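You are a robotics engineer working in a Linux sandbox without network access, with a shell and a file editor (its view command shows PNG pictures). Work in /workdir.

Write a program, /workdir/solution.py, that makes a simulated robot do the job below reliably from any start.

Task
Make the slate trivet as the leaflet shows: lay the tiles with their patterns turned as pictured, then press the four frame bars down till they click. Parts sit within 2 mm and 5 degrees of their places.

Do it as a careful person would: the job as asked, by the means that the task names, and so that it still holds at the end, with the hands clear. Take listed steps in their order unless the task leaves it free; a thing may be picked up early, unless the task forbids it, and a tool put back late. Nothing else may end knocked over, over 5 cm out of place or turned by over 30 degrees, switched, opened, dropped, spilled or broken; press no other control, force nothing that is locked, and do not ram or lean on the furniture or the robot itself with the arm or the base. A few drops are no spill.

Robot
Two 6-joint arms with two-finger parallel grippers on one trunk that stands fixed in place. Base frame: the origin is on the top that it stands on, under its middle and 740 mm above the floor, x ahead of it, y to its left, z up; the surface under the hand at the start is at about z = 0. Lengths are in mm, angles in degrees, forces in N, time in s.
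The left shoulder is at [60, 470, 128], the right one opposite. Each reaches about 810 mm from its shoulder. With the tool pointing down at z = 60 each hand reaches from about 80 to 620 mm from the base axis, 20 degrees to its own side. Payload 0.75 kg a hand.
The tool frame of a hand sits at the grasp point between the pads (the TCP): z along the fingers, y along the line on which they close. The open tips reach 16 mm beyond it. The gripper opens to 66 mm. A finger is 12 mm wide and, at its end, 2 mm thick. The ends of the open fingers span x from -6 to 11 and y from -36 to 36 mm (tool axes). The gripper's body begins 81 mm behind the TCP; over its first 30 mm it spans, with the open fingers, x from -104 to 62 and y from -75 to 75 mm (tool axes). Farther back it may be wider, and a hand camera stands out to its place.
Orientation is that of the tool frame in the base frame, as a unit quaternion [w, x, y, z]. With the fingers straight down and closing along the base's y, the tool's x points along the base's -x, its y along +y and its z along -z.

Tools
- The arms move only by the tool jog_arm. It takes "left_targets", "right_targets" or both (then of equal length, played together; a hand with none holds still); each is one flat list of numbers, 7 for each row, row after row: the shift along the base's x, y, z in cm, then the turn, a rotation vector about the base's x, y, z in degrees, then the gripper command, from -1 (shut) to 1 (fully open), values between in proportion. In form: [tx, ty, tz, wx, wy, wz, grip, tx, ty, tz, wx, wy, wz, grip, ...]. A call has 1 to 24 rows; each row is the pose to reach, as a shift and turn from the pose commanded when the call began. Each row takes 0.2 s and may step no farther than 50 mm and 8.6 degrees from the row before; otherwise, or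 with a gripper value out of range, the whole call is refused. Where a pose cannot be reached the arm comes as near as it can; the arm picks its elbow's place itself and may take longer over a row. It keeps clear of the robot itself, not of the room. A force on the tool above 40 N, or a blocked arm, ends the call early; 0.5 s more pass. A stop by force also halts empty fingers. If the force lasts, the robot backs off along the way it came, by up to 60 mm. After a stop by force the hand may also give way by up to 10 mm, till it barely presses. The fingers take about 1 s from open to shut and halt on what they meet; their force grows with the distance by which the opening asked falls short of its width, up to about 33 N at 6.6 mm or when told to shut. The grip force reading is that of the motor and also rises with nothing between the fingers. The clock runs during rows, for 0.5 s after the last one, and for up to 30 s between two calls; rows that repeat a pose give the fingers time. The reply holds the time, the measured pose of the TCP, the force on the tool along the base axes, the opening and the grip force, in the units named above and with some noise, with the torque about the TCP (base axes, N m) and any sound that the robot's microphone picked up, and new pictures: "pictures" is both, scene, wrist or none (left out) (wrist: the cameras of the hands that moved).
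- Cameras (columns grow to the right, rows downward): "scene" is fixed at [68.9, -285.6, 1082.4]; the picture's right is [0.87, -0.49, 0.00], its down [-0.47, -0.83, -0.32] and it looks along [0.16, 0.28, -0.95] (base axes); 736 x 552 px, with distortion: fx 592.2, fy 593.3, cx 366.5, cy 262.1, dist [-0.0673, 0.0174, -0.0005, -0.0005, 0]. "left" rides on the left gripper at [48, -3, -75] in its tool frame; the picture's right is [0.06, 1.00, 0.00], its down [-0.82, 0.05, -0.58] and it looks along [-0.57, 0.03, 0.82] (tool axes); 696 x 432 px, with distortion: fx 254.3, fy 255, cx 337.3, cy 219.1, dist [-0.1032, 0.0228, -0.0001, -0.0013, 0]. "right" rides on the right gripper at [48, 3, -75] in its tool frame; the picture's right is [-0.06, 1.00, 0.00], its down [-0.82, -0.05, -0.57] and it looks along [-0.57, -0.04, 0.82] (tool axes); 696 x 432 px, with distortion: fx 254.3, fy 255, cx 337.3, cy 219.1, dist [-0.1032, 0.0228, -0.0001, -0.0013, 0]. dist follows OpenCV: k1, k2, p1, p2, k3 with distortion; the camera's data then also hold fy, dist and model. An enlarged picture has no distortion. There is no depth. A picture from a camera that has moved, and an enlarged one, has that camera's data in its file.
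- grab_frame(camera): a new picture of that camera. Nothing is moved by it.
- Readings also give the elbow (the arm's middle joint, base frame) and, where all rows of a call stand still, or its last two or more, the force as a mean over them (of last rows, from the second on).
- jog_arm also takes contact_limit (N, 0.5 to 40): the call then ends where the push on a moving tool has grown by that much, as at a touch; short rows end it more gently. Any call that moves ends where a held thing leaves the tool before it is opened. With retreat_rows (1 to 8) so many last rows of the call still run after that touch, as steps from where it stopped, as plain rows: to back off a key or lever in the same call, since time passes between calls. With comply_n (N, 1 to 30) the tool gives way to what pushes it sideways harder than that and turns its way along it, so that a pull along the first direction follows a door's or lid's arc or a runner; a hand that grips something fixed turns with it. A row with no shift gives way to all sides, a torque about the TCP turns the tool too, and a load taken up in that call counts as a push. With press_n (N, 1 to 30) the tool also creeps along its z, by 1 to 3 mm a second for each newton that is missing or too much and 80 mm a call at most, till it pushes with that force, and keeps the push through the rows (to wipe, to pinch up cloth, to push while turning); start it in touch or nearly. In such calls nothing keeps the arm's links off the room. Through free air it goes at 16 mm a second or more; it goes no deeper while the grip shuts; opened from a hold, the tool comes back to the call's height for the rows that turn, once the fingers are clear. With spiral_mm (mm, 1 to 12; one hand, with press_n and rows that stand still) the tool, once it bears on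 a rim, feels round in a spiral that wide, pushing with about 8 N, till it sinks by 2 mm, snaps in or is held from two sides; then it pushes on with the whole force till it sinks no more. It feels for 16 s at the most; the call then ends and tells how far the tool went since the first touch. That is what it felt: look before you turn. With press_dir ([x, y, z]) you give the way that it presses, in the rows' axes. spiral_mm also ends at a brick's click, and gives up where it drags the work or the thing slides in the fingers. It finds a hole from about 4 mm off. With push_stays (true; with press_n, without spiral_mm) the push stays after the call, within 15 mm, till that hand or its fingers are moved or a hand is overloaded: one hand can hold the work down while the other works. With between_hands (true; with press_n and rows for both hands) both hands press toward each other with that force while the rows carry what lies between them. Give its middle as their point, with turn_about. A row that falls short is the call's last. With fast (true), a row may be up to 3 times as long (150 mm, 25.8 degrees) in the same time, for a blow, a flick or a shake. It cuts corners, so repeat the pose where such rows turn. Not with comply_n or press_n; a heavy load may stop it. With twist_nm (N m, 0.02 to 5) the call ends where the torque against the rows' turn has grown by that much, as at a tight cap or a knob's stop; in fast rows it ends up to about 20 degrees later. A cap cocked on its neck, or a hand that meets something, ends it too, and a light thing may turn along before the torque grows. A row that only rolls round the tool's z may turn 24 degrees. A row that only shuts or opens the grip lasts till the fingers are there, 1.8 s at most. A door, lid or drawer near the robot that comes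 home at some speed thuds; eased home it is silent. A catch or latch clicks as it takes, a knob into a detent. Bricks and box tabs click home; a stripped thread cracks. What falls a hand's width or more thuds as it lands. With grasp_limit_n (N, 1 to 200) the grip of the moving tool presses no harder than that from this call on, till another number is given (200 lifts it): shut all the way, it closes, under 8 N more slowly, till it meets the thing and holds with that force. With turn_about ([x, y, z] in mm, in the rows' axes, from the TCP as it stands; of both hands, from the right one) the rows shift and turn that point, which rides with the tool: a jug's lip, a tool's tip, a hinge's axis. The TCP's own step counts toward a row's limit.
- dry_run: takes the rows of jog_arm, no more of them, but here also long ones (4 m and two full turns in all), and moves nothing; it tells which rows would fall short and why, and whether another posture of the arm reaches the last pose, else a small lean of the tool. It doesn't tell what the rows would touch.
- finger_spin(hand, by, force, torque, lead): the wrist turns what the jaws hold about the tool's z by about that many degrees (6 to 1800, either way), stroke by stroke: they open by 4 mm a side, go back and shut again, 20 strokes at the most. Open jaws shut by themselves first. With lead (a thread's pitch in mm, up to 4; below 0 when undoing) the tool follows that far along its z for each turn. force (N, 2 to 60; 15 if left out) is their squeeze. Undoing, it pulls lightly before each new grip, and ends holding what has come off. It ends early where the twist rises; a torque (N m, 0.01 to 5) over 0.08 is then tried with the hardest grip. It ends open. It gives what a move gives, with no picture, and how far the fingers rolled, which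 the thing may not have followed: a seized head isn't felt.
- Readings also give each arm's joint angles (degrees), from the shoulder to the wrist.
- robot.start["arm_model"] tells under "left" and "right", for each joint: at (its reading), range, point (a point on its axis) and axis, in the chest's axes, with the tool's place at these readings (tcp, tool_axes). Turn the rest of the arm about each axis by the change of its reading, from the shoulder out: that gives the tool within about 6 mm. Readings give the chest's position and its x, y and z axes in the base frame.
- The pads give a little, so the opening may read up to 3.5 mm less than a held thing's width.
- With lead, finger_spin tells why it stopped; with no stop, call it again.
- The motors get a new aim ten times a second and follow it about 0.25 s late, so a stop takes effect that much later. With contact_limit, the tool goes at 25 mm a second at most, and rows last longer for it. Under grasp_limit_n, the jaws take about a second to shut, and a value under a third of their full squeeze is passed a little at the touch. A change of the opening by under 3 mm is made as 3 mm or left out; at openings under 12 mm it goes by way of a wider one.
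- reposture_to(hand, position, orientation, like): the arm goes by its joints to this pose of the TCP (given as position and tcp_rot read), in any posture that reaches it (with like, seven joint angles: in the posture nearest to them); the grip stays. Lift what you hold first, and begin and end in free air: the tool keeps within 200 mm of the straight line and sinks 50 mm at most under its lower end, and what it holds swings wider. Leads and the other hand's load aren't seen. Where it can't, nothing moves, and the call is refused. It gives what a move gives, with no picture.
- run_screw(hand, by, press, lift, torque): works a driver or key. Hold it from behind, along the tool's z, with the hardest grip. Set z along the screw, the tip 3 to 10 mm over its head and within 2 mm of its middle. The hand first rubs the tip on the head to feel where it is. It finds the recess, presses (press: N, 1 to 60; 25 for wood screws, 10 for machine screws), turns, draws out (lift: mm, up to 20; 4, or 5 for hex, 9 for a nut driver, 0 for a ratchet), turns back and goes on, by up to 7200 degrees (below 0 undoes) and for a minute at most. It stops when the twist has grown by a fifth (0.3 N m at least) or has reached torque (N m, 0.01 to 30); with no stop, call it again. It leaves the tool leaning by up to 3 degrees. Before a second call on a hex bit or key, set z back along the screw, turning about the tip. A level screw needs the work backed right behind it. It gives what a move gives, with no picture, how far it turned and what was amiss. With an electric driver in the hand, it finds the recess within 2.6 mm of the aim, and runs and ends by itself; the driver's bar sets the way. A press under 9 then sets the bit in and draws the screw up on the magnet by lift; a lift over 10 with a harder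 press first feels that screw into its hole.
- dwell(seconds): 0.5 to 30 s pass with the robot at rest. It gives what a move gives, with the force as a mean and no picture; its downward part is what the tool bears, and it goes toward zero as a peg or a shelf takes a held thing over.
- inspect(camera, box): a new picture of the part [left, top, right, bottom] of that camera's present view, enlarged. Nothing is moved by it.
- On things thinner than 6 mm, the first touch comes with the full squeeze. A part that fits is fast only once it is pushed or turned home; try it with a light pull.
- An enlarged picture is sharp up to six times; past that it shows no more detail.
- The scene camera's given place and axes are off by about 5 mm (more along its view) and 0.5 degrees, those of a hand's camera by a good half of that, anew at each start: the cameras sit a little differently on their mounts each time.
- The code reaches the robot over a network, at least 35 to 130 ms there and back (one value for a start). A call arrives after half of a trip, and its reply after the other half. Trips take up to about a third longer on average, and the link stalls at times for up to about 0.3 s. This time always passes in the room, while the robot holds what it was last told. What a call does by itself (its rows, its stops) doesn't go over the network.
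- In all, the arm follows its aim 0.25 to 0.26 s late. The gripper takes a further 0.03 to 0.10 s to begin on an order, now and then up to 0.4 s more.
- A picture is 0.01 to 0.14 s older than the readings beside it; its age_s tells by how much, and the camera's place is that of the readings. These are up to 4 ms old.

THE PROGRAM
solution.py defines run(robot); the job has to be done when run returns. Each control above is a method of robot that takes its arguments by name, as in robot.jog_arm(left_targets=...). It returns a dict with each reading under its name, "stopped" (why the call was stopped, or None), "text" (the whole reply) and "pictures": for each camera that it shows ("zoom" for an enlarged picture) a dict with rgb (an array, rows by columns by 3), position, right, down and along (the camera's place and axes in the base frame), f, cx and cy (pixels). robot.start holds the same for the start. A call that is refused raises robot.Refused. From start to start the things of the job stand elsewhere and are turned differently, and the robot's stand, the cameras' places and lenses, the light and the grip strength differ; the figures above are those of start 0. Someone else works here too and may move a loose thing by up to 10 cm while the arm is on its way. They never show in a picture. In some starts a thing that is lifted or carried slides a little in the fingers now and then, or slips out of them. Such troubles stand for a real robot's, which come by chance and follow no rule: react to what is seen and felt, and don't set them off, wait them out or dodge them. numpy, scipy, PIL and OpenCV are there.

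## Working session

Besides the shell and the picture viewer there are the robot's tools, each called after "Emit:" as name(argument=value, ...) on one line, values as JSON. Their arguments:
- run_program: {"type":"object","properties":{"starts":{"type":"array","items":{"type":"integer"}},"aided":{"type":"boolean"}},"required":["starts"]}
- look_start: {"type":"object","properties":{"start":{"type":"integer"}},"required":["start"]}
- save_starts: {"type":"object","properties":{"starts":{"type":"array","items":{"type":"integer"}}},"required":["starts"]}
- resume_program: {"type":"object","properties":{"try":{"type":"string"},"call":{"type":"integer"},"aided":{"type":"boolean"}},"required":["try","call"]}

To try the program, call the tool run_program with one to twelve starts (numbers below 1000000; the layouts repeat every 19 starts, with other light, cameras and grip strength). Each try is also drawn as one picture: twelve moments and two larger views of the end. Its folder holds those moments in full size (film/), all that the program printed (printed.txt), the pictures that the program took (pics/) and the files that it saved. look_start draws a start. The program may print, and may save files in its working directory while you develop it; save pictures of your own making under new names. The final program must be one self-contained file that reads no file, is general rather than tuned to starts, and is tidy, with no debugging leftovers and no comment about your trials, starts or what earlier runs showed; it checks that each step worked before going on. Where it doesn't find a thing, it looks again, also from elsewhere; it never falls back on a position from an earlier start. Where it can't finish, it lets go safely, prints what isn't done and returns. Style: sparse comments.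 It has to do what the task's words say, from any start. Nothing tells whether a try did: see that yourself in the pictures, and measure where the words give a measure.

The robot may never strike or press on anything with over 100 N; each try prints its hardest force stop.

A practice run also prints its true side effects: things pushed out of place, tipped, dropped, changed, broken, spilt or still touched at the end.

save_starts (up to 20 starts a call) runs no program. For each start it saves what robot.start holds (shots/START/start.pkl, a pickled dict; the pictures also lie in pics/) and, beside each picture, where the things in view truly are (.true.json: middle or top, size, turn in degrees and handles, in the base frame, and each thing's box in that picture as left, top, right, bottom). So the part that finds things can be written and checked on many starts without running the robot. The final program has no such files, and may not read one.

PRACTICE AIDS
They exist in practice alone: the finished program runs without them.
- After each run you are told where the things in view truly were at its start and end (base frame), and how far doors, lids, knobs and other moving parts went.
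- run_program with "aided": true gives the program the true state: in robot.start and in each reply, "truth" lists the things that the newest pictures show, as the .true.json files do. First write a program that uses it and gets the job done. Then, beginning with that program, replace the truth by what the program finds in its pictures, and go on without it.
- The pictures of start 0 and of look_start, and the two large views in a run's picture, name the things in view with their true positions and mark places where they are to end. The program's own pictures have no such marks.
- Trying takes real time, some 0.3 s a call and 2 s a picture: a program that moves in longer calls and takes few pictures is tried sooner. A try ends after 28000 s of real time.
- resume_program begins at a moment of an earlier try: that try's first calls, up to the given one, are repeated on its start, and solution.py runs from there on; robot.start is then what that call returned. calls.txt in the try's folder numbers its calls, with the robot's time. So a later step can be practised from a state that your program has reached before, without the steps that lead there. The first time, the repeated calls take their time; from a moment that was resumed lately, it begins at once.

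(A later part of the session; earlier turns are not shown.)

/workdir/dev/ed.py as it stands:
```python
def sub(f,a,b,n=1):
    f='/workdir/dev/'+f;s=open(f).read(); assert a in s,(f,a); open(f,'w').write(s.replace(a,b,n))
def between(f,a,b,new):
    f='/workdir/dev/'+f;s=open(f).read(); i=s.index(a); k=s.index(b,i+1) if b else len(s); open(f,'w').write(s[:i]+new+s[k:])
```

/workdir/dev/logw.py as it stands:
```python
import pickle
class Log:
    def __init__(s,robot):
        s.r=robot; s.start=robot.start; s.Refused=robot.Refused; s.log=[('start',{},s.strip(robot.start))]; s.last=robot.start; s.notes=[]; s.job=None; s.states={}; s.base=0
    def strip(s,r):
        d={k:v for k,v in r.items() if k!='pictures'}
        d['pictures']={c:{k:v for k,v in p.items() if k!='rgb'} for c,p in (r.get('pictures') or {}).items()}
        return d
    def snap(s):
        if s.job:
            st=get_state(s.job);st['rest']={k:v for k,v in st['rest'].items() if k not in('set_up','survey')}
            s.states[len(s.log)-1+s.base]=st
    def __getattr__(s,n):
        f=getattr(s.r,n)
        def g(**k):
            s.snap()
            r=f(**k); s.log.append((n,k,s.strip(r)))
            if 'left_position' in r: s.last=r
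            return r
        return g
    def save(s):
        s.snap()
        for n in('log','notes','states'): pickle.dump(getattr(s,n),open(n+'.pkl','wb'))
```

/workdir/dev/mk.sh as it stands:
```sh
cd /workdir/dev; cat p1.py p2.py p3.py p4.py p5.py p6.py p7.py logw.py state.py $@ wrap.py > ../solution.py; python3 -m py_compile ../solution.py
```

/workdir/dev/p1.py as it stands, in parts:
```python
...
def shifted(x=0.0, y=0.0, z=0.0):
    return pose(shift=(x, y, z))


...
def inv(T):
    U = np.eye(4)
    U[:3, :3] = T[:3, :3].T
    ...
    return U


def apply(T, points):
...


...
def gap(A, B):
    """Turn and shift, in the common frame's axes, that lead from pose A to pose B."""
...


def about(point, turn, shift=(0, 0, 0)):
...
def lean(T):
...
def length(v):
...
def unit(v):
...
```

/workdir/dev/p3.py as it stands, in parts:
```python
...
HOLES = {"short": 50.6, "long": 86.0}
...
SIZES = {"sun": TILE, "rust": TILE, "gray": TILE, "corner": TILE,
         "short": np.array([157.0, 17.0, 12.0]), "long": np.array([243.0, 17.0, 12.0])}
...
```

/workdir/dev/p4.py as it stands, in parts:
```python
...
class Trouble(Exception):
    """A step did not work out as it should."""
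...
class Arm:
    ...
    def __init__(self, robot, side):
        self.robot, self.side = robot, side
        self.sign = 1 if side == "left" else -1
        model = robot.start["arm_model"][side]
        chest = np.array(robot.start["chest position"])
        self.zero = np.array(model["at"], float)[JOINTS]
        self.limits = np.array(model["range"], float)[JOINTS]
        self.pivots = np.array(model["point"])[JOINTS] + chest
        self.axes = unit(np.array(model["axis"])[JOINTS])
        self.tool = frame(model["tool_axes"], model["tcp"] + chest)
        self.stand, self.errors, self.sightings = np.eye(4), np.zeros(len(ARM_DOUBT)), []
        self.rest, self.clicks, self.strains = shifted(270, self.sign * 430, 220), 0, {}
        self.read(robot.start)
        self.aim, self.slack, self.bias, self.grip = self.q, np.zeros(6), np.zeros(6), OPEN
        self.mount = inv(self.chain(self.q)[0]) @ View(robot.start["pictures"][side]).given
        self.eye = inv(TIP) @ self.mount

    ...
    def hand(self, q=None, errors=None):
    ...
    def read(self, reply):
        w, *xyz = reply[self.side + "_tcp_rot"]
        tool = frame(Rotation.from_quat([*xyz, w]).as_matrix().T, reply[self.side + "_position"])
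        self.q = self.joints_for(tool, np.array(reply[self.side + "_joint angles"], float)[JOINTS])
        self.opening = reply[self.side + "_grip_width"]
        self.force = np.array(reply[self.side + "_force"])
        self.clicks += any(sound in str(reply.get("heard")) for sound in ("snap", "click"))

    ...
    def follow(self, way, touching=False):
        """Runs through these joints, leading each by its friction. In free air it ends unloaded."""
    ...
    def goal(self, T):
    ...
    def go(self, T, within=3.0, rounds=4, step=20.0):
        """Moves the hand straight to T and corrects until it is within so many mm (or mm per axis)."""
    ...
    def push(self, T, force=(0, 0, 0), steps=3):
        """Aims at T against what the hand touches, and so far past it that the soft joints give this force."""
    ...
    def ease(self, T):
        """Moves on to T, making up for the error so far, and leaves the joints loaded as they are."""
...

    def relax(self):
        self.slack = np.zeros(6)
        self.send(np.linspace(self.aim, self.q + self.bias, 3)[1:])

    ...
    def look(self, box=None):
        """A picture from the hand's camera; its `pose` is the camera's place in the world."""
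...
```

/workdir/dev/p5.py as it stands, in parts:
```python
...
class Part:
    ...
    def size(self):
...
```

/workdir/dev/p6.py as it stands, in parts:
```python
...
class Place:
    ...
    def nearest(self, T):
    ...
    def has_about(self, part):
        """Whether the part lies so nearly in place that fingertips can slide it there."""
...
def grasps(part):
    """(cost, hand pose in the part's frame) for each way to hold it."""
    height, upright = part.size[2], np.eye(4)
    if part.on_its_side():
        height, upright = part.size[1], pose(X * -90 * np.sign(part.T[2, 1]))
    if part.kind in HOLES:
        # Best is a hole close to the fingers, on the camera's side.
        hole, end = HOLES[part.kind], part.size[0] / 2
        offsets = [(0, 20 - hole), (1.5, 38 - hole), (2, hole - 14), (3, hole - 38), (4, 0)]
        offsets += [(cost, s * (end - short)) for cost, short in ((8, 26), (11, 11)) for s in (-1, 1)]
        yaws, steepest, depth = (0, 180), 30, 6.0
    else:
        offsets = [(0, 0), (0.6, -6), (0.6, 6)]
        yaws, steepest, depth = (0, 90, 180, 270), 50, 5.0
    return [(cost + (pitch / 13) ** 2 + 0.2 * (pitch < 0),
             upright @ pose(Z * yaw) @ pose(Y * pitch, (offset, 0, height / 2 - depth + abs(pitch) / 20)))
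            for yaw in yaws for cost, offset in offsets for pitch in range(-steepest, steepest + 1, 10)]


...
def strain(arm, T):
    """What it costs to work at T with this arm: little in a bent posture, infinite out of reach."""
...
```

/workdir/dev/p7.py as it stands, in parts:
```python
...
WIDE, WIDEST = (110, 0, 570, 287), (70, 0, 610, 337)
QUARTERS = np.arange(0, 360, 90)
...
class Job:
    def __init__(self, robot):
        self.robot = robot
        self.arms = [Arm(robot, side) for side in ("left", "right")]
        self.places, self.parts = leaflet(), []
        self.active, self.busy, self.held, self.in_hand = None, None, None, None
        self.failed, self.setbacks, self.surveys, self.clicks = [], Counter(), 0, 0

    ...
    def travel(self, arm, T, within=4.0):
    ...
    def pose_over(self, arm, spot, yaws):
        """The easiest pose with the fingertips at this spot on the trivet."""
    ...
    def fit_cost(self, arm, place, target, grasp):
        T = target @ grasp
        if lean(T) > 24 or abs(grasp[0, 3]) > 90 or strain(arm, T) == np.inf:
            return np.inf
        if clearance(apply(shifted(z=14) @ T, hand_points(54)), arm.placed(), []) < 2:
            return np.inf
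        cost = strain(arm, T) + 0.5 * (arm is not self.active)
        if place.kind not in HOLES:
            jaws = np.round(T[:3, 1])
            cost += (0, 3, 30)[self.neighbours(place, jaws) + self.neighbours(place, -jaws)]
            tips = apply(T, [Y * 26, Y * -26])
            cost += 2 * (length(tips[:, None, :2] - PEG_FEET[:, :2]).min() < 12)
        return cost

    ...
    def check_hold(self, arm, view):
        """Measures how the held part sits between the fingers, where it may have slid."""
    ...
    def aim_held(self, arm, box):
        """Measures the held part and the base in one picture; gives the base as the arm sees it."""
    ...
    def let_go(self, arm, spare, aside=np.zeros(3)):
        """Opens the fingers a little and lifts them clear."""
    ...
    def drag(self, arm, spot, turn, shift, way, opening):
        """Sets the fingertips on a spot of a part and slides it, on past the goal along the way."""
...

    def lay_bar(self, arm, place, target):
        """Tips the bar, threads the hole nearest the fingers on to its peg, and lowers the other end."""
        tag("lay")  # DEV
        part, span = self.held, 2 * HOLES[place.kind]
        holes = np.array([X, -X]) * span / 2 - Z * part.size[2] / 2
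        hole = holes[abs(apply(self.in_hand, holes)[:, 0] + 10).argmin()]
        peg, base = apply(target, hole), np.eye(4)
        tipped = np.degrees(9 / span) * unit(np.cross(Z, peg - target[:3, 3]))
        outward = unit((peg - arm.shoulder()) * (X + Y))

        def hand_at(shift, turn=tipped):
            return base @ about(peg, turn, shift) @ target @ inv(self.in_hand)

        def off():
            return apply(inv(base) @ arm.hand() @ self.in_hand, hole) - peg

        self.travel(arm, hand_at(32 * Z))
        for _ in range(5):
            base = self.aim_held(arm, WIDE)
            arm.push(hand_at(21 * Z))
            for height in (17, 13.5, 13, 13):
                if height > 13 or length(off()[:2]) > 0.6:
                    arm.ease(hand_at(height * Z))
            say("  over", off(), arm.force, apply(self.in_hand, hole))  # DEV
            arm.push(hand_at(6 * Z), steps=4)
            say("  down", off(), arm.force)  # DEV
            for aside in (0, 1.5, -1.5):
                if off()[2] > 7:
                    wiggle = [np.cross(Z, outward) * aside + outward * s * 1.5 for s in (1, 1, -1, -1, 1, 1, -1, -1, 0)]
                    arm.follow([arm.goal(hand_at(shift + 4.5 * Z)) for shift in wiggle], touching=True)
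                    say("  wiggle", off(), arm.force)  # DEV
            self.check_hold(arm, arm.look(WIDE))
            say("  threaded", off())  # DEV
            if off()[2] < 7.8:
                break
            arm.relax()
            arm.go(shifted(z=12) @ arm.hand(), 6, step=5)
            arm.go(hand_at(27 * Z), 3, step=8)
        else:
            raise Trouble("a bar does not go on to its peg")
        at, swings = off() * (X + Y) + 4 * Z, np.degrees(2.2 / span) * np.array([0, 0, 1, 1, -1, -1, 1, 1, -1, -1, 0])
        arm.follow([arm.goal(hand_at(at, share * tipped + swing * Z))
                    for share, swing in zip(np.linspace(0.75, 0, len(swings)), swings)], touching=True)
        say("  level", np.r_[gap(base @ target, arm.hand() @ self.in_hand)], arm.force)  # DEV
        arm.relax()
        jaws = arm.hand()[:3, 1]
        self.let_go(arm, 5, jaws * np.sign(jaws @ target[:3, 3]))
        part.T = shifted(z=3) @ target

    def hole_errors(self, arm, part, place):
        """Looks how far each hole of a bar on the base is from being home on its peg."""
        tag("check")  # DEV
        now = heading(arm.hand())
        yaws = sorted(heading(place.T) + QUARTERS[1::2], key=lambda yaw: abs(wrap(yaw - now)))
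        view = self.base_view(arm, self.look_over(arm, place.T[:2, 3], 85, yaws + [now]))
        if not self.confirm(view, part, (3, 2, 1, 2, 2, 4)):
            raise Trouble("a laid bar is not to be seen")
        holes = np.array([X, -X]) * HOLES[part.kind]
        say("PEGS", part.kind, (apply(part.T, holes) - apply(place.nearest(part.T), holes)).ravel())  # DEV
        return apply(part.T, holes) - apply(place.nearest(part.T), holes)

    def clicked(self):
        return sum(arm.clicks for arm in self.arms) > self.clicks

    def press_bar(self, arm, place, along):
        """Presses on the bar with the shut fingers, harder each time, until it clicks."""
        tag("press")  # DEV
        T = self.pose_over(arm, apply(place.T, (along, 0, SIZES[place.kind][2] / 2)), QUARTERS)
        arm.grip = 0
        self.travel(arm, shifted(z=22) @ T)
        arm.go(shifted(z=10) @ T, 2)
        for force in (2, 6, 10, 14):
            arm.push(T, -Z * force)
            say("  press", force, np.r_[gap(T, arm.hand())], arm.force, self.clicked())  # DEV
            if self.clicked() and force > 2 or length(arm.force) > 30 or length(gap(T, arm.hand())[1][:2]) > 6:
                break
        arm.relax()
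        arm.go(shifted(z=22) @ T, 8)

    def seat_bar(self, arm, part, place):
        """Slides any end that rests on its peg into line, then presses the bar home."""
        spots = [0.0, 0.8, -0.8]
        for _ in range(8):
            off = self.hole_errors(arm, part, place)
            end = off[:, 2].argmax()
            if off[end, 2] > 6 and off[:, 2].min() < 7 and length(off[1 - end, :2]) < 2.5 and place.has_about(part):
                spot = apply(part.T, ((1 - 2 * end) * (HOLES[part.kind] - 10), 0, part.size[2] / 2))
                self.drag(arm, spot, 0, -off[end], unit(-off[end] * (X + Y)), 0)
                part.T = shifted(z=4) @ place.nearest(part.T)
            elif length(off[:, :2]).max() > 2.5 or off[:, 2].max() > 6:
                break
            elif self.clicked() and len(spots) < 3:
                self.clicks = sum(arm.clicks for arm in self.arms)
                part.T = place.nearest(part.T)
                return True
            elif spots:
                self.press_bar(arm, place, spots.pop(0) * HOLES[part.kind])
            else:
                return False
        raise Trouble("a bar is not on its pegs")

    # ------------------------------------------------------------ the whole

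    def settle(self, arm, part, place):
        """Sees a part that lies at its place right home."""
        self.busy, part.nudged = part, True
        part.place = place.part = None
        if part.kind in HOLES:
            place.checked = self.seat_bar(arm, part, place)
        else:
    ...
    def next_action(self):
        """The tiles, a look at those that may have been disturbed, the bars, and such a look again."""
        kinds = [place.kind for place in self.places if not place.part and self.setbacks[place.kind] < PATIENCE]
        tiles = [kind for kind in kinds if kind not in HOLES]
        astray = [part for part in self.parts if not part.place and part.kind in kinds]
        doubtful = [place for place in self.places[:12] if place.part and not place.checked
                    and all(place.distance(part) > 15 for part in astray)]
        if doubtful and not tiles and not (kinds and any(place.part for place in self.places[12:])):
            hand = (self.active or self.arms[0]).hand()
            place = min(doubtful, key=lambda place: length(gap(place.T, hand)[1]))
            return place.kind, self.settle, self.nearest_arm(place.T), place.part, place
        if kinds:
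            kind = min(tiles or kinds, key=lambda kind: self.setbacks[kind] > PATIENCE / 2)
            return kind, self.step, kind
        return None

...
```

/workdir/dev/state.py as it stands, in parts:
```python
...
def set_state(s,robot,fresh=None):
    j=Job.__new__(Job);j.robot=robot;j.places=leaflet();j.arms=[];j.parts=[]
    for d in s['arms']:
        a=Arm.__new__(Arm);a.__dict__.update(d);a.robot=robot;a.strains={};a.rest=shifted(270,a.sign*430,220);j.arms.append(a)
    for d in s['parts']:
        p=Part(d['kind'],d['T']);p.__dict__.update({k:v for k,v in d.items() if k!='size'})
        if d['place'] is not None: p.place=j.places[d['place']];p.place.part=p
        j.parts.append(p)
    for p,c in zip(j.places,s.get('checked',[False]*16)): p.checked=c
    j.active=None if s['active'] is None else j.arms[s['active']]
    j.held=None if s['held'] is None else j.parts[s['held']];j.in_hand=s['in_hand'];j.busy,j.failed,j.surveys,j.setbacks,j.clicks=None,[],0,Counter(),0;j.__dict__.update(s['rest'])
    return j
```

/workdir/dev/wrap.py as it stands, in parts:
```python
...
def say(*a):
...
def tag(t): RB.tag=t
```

```bash
cd /workdir/runs/019_start32; python3 - <<'E'
import re
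s=open('printed.txt').read()
s=re.sub(r' \d+\.\d[a-z]*: \[.*?\nright joints.*?\n',' ',s);s=re.sub(r'\nchest position.*?\nchest axes: \[\[.*?\]\]','',s)
s=s.replace('hand): it sank and bears again, or is held from two sides; the com',' SANK').replace('and): it sank and bears again, or is held from two sides; the comm',' SANK')
print(s)
E
```

```text
long left [88.45  0.  ]
0 [-2.97 -0.09 -7.55] (1.0 -0.7 11.7 -0N) > (1.4 -0.8 11.4 14N) ~ (0.2 -1.7 3.9 -0N) = (-0.1 0.3 3.6 -0N)
1 [-2.75 -0.12 -7.45] (-1.2 1.2 12.6 0N) S (0.4 -0.8 10.9 4N) 983.9lbow: [-19.1, -481.1, 423.0]
left joints allow a turn about the tool's z of: [300.0, -40.0]
the left tool went since the first touch: [-0.3, -2.4, -0.8] = (0.9 0.9 10.9 4N)
2 [-2.53 -0.12 -7.7 ] (-1.4 -0.4 13.2 0N) S (-3.0 -1.7 2.1 2N) 1012.6elbow: [-19.1, -481.1, 423.0]
left joints allow a turn about the tool's z of: [300.0, -40.0]
the left tool went since the first touch: [-1.9, 1.4, -1.2] = (-2.9 0.4 2.0 2N)
3 [-1.19  0.02 -6.7 ] (1.0 0.1 14.2 1N) S (-0.2 -0.7 5.6 -1N) SANK 1030.6 = (0.2 1.3 4.2 -1N)
0 [-0.37 -0.24 -6.87] (1.2 -0.0 14.3 -0N) > (2.7 0.5 13.8 11N) ~ (3.0 1.0 13.7 13N) ~ (2.1 2.2 13.3 9N) = (2.2 4.2 13.4 9N)
1 [ 0.06 -0.29 -6.63] (-0.5 -0.9 14.0 1N) S (-0.1 -0.9 5.6 0N) SANK 1064.4 = (0.1 0.9 5.3 0N)
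2 [-0.69 -0.07 -5.85] (-1.6 -2.5 14.2 1N) S (-0.3 -1.9 5.0 1N) 1092.7lbow: [-19.1, -481.1, 423.0]
left joints allow a turn about the tool's z of: [280.0, -70.0]
the left tool went since the first touch: [-0.7, -0.7, -1.0] = (-0.1 0.7 4.0 1N)
3 [-0.31 -0.08 -5.78] (-1.4 -1.3 12.7 -0N) S (-0.6 -1.5 4.5 5N) 1122.5[-19.1, -481.1, 423.0]
left joints allow a turn about the tool's z of: [270.0, -70.0]
the left tool went since the first touch: [0.6, -0.4, -0.8] = (-0.3 0.7 3.7 5N)
0 [ 0.66 -0.17 -5.94] (-1.1 -1.8 12.9 3N) > (-1.0 -1.6 12.7 15N) ~ (-2.7 -1.5 5.1 1N) = (-2.3 0.4 4.8 1N)
1 [ 0.91 -0.05 -5.65] (-0.1 1.1 15.4 1N) S (-0.5 -0.8 6.8 0N) SANK 1156.8 = (-0.4 0.7 6.3 0N)
2 [ 1.   -0.1  -5.51] (-1.9 1.0 12.9 1N) S (1.5 -1.4 6.3 1N) 1184.4elbow: [-19.1, -481.1, 423.0]
left joints allow a turn about the tool's z of: [260.0, -80.0]
the left tool went since the first touch: [1.4, -2.4, -1.2] = (1.5 0.7 6.1 1N)
3 [ 1.45 -0.13 -4.97] (-1.4 -1.0 13.4 0N) S (-1.4 -0.7 7.0 -1N) SANK 1207.5 = (-1.1 0.8 6.3 -1N)
0 [ 1.32 -0.01 -4.75] (0.7 1.0 14.7 5N) > (2.0 1.2 14.7 15N) ~ (3.2 2.3 14.4 14N) ~ (3.0 4.8 14.1 13N) = (3.3 6.6 13.4 13N)
1 [ 1.79 -0.16 -4.86] (0.7 -1.7 14.4 3N) S (-0.7 -0.5 6.1 3N) SANK 1248.8 = (-0.2 1.2 6.3 3N)
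2 [ 2.09 -0.24 -4.75] (-0.4 -0.9 14.1 1N) S (8.3 -3.9 15.2 2N) 1275.5elbow: [-19.1, -481.1, 423.0]
left joints allow a turn about the tool's z of: [250.0, -100.0]
the left tool went since the first touch: [3.8, -8.0, 1.0] = (8.4 -2.2 15.7 2N)
3 [ 0.72 -0.03 -1.96] (-0.2 -0.6 17.0 10N) S (11.2 -6.6 18.2 2N) SANK 1298.8 = (12.1 -5.3 16.5 2N)
short right [   0.  -114.4]
0 [-3.89 -0.21 -7.71] (0.1 -0.3 13.5 1N) > (-0.0 0.6 5.5 1N) = (0.0 0.5 8.1 1N)
1 [-3.28 -0.09 -5.16] (-0.7 -1.2 12.3 -0N) S (0.1 0.2 1.3 -0N) SANK 1382.5 = (-0.3 0.7 1.2 -0N)
2 [-4.18 -0.1  -4.9 ] (-0.4 0.6 13.9 0N) S (0.7 0.9 0.9 -1N) SANK 1403.3 = (0.6 1.4 2.1 -1N)
3 [-3.9  -0.11 -5.36] (1.6 -0.8 13.9 1N) S (0.1 -0.1 2.7 -1N) SANK 1419.4 = (-0.3 0.7 3.9 -1N)
0 [-4.81  0.02 -3.73] (-1.4 0.8 14.5 1N) > (-1.6 -0.2 12.9 15N) ~ (-0.4 1.0 5.8 -1N) = (-0.5 0.8 5.7 -1N)
1 [-5.15  0.24 -2.99] (-0.9 0.3 13.6 0N) S (-0.1 1.1 3.9 -2N) SANK 1447.9 = (-0.3 0.8 3.4 -2N)
2 [-4.8  -0.03 -3.95] (-0.5 3.5 14.2 1N) S (-4.6 12.2 11.8 2N) the right tool went since the first touch: [-9.7, -0.5, -0.4] = (-4.5 12.2 12.5 2N)
3 [-5.2   0.23 -3.09] (-1.4 1.5 14.6 0N) S (-0.0 1.1 3.8 -0N) SANK 1479.3 = (-0.3 1.2 4.1 -0N)
0 [-5.27  0.17 -3.51] (-0.9 0.3 13.9 0N) > (-0.5 1.6 9.0 1N) ~ (-0.2 1.1 6.6 0N) = (-0.2 1.3 7.2 0N)
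1 [-4.93  0.28 -3.05] (0.4 0.8 12.5 0N) S (0.8 1.2 2.7 1N) SANK 1512.8 = (0.5 1.6 2.4 1N)
2 [-4.71  0.21 -3.45] (1.5 1.0 13.5 0N) S (1.4 2.0 2.0 2N) the right tool went since the first touch: [-0.7, 1.2, -0.6] = (1.3 1.3 1.8 2N)
3 [-4.43  0.07 -4.46] (0.5 1.5 14.3 1N) S (0.6 0.0 2.0 0N) SANK 1557.2 = (0.0 0.8 2.9 0N)
0 [-4.53  0.11 -4.37] (0.9 -0.7 12.7 2N) > (2.0 0.3 10.6 11N) ~ (0.2 0.3 4.5 -0N) = (0.1 -0.3 3.6 -0N)
1 [-4.21  0.07 -4.78] (-1.7 1.5 14.7 0N) S (2.4 -0.5 10.9 -0N) the right tool went since the first touch: [3.4, 2.2, 0.3] = (2.0 -0.2 11.4 -0N)
2 [-5.66  0.3  -2.87] (0.2 1.4 13.5 1N) S (-0.4 0.9 4.8 -0N) SANK 1617.8 = (-0.2 1.1 5.2 -0N)
3 [-5.79  0.41 -2.43] (-1.0 1.8 13.7 0N) S (-1.0 1.3 4.3 -2N) the right tool went since the first touch: [0.0, -1.4, -1.1] = (-1.1 1.5 4.4 -2N)
```

```bash
cd /workdir/dev; python3 - <<'E'
from ed import *
sub('p4.py','''self.rest, self.clicks, self.strains = shifted(270, self.sign * 430, 220), 0, {}''','''self.rest, self.sounds, self.strains = shifted(270, self.sign * 430, 220), Counter(), {}''')
sub('p4.py','''        self.clicks += any(sound in str(reply.get("heard")) for sound in ("snap", "click"))''','''        self.sounds.update(sound for sound in ("snap", "click", "pop") if sound in str(reply.get("heard")))''')
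sub('p4.py','''    def relax(self):''','''    def feel(self):
        """Presses down lightly and feels round in a spiral until the held part sinks."""
        rows = {self.side + "_targets": [0, 0, 0, 0, 0, 0, self.grip / 33 - 1] * 6}
        self.read(self.robot.jog_arm(**rows, press_n=2, press_dir=[0, 0, -1], spiral_mm=4))
        self.aim, self.slack, self.bias = self.q, np.zeros(6), np.zeros(6)

    def relax(self):''')
between('p7.py','    def lay_bar(','    def hole_errors','''    def lay_bar(self, arm, place, target):
        """Tips the bar, threads the hole between the fingers on to its peg, and lowers the other end."""
        tag("lay")  # DEV
        part, span = self.held, 2 * HOLES[place.kind]
        hole = np.sign(inv(self.in_hand)[0, 3]) * X * span / 2 - Z * part.size[2] / 2
        peg, base = apply(target, hole), np.eye(4)
        tipped = np.degrees(10 / span) * unit(np.cross(Z, peg - target[:3, 3]))

        def hand_at(shift, turn=tipped):
            return base @ about(peg, turn, shift) @ target @ inv(self.in_hand)

        def off():
            return apply(inv(base) @ arm.hand() @ self.in_hand, hole) - peg

        self.travel(arm, hand_at(36 * Z))
        self.check_hold(arm, arm.look(WIDE))
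        for _ in range(4):
            arm.go(hand_at(25 * Z), 3, step=8)
            base = self.aim_held(arm, WIDE)
            arm.push(hand_at(20 * Z))
            for height in (16.5, 13.5, 13):
                if height > 13 or length(off()[:2]) > 1:
                    arm.ease(hand_at(height * Z))
            say("  over", off(), arm.force, apply(self.in_hand, hole))  # DEV
            arm.feel()
            self.check_hold(arm, arm.look(WIDE))
            say("  threaded", off(), arm.force)  # DEV
            if off()[2] < 9 and length(off()[:2]) < 5:
                break
            arm.go(shifted(z=22 - off()[2]) @ arm.hand(), 6, step=5)
        else:
            raise Trouble("a bar does not go on to its peg")
        at, swings = off() * (X + Y) + 4 * Z, np.degrees(2.2 / span) * np.array([0, 0, 1, 1, -1, -1, 1, 1, -1, -1, 0])
        arm.follow([arm.goal(hand_at(at, share * tipped + swing * Z))
                    for share, swing in zip(np.linspace(0.75, 0, len(swings)), swings)], touching=True)
        say("  level", np.r_[gap(base @ target, arm.hand() @ self.in_hand)], arm.force)  # DEV
        arm.relax()
        jaws = arm.hand()[:3, 1]
        self.let_go(arm, 5, jaws * np.sign(jaws @ target[:3, 3]))
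        part.T = shifted(z=3) @ target

''')
between('p7.py','    def clicked(self):','    # ------------------------------------------------------------ the whole','''    def press_bar(self, arm, place, along):
        """Presses on the bar with the shut fingers, harder each time; tells whether it clicked."""
        tag("press")  # DEV
        T = self.pose_over(arm, apply(place.T, (along, 0, SIZES[place.kind][2] / 2)), QUARTERS)
        arm.grip = 0
        self.travel(arm, shifted(z=22) @ T)
        arm.go(shifted(z=10) @ T, 2)
        arm.sounds["snap"] = arm.sounds["click"] = 0
        for force in (2, 6, 10, 14):
            arm.push(T, -Z * force)
            clicked = arm.sounds["snap"] + arm.sounds["click"] > 0
            say("  press", force, np.r_[gap(T, arm.hand())], arm.force, clicked)  # DEV
            if clicked and force > 2 or length(arm.force) > 30 or length(gap(T, arm.hand())[1][:2]) > 6:
                break
        arm.relax()
        arm.go(shifted(z=22) @ T, 8)
        return clicked

    def seat_bar(self, arm, part, place):
        """Slides an end that rests on its peg into line, then presses the bar home; tells whether it clicked."""
        spots, clicked = [0.0, 0.8, -0.8], False
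        for _ in range(8):
            off = self.hole_errors(arm, part, place)
            threaded = (off[:, 2] < 6.5) & (length(off[:, :2]) < 2.5)
            if not (threaded.any() and place.has_about(part)):
                break
            if not threaded.all():
                end = threaded.argmin()
                spot = apply(part.T, ((1 - 2 * end) * (HOLES[part.kind] - 10), 0, part.size[2] / 2))
                self.drag(arm, spot, 0, -off[end], unit(-off[end] * (X + Y)), 0)
                part.T = shifted(z=4) @ place.nearest(part.T)
            elif spots and not clicked:
                clicked = self.press_bar(arm, place, spots.pop(0) * HOLES[part.kind])
            else:
                part.T = place.nearest(part.T)
                return clicked
        raise Trouble("a bar is not on its pegs")

''')
sub('p7.py','self.failed, self.setbacks, self.surveys, self.clicks = [], Counter(), 0, 0','self.failed, self.setbacks, self.surveys = [], Counter(), 0')
sub('p7.py','''        kinds = [place.kind for place in self.places if not place.part and self.setbacks''','''        if sum(arm.sounds.pop("pop", 0) for arm in self.arms):  # a bar has sprung loose
            for place in self.places[12:]:
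                if place.part:
                    place.part.place = place.part = None
        kinds = [place.kind for place in self.places if not place.part and self.setbacks''')
between('p6.py','        # Best is a hole close','        yaws, steepest, depth = (0, 180)','''        hole, end = HOLES[part.kind], part.size[0] / 2
        offsets = [(0, 3 - hole), (0, 3 + hole), (1, 0), (1, hole / 2), (1, -hole / 2), (6, end - 11), (6, 11 - end)]
''')
sub('p7.py','''        if lean(T) > 24 or abs(grasp[0, 3]) > 90 or strain(arm, T) == np.inf:
            return np.inf
''','''        if place.kind in HOLES and abs(abs(grasp[0, 3]) - HOLES[place.kind]) > 5:
            return np.inf  # held elsewhere than at a hole, a bar pivots in the fingers when it meets the peg
        if lean(T) > 24 or strain(arm, T) == np.inf:
            return np.inf
''')
sub('state.py',"a.strains={};","a.strains={};a.__dict__.setdefault('sounds',Counter());")
E
sh mk.sh; (python3 pl.py 0 2 4 6 8 10 12 14 16 18 > /tmp/pla.txt 2>&1 &); python3 pl.py 1 3 5 7 9 11 13 15 17 | sed 's/su.* co[^ ]* / /'
```

```text
1 [281.   0.] 39s  shR0 shL2 loL1 loL1
3 [331. -50.] 44s  shR1 shL1 loL1 loR2
5 [331. -50.] 47s  shR1 shL2 loL1 loR2
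7 [381. 100.] 59s  shR1 shL2 loL1 loL1
9 [381.  50.] 37s  shR1 shL2 loL1 loL2/10
11 [381.   0.] 50s  shR1 shL2 loL1 loL2/10
13 [281.  50.] 64s  shR1 shL2 loL1 loL23/20*n loL1
15 [331.   0.] 55s  shR1 shL1 loL1 loR2
17 [331.  50.] 49s  shR1 shL1 loL1 loL1
```

```bash
sleep 100; sed 's/su.* co[^ ]* / /' /tmp/pla.txt
```

```text
0 [381.   0.] 37s  shR1 shL2 loL1 loL3
2 [331.  50.] 39s  shR1 shL2 loL1 loL2/10
4 [331.   0.] 43s  shL1 shR1 loR1 loL2
6 [381.  50.] 57s  shL2 shR7/46* shR0 loL2 loR15/46*n loL2
8 [381.   0.] 38s  shR1 shL1 loL1 loR4/10
10 [381.   0.] 43s  shL1 shR1 loR1 loR2/10
12 [331.  50.] 95s  shR1 shL7/46* shL1 loL1 loR7/46* loL2
14 [281.   0.] 56s  shL1 shR2 loR1 loR1
16 [381.   0.] 65s  shL1 shR1 loL1 loR8/46* loR2
18 [381.  50.] 48s  shR1 shL2 loL1 loL1
```

```bash
ls /workdir/runs/017_start32 /workdir/runs/017_start32/film | head -40; cd /workdir/dev; sh mk.sh
```

```text
/workdir/runs/017_start32:
calls.txt
film
film.png
log.pkl
notes.pkl
pics
printed.txt
say.txt
solution.py
states.pkl

/workdir/runs/017_start32/film:
00_0s.png
01_54s.png
02_91s.png
03_168s.png
04_253s.png
05_402s.png
06_560s.png
07_809s.png
08_952s.png
09_1174s.png
10_1395s.png
11_1706s.png
```

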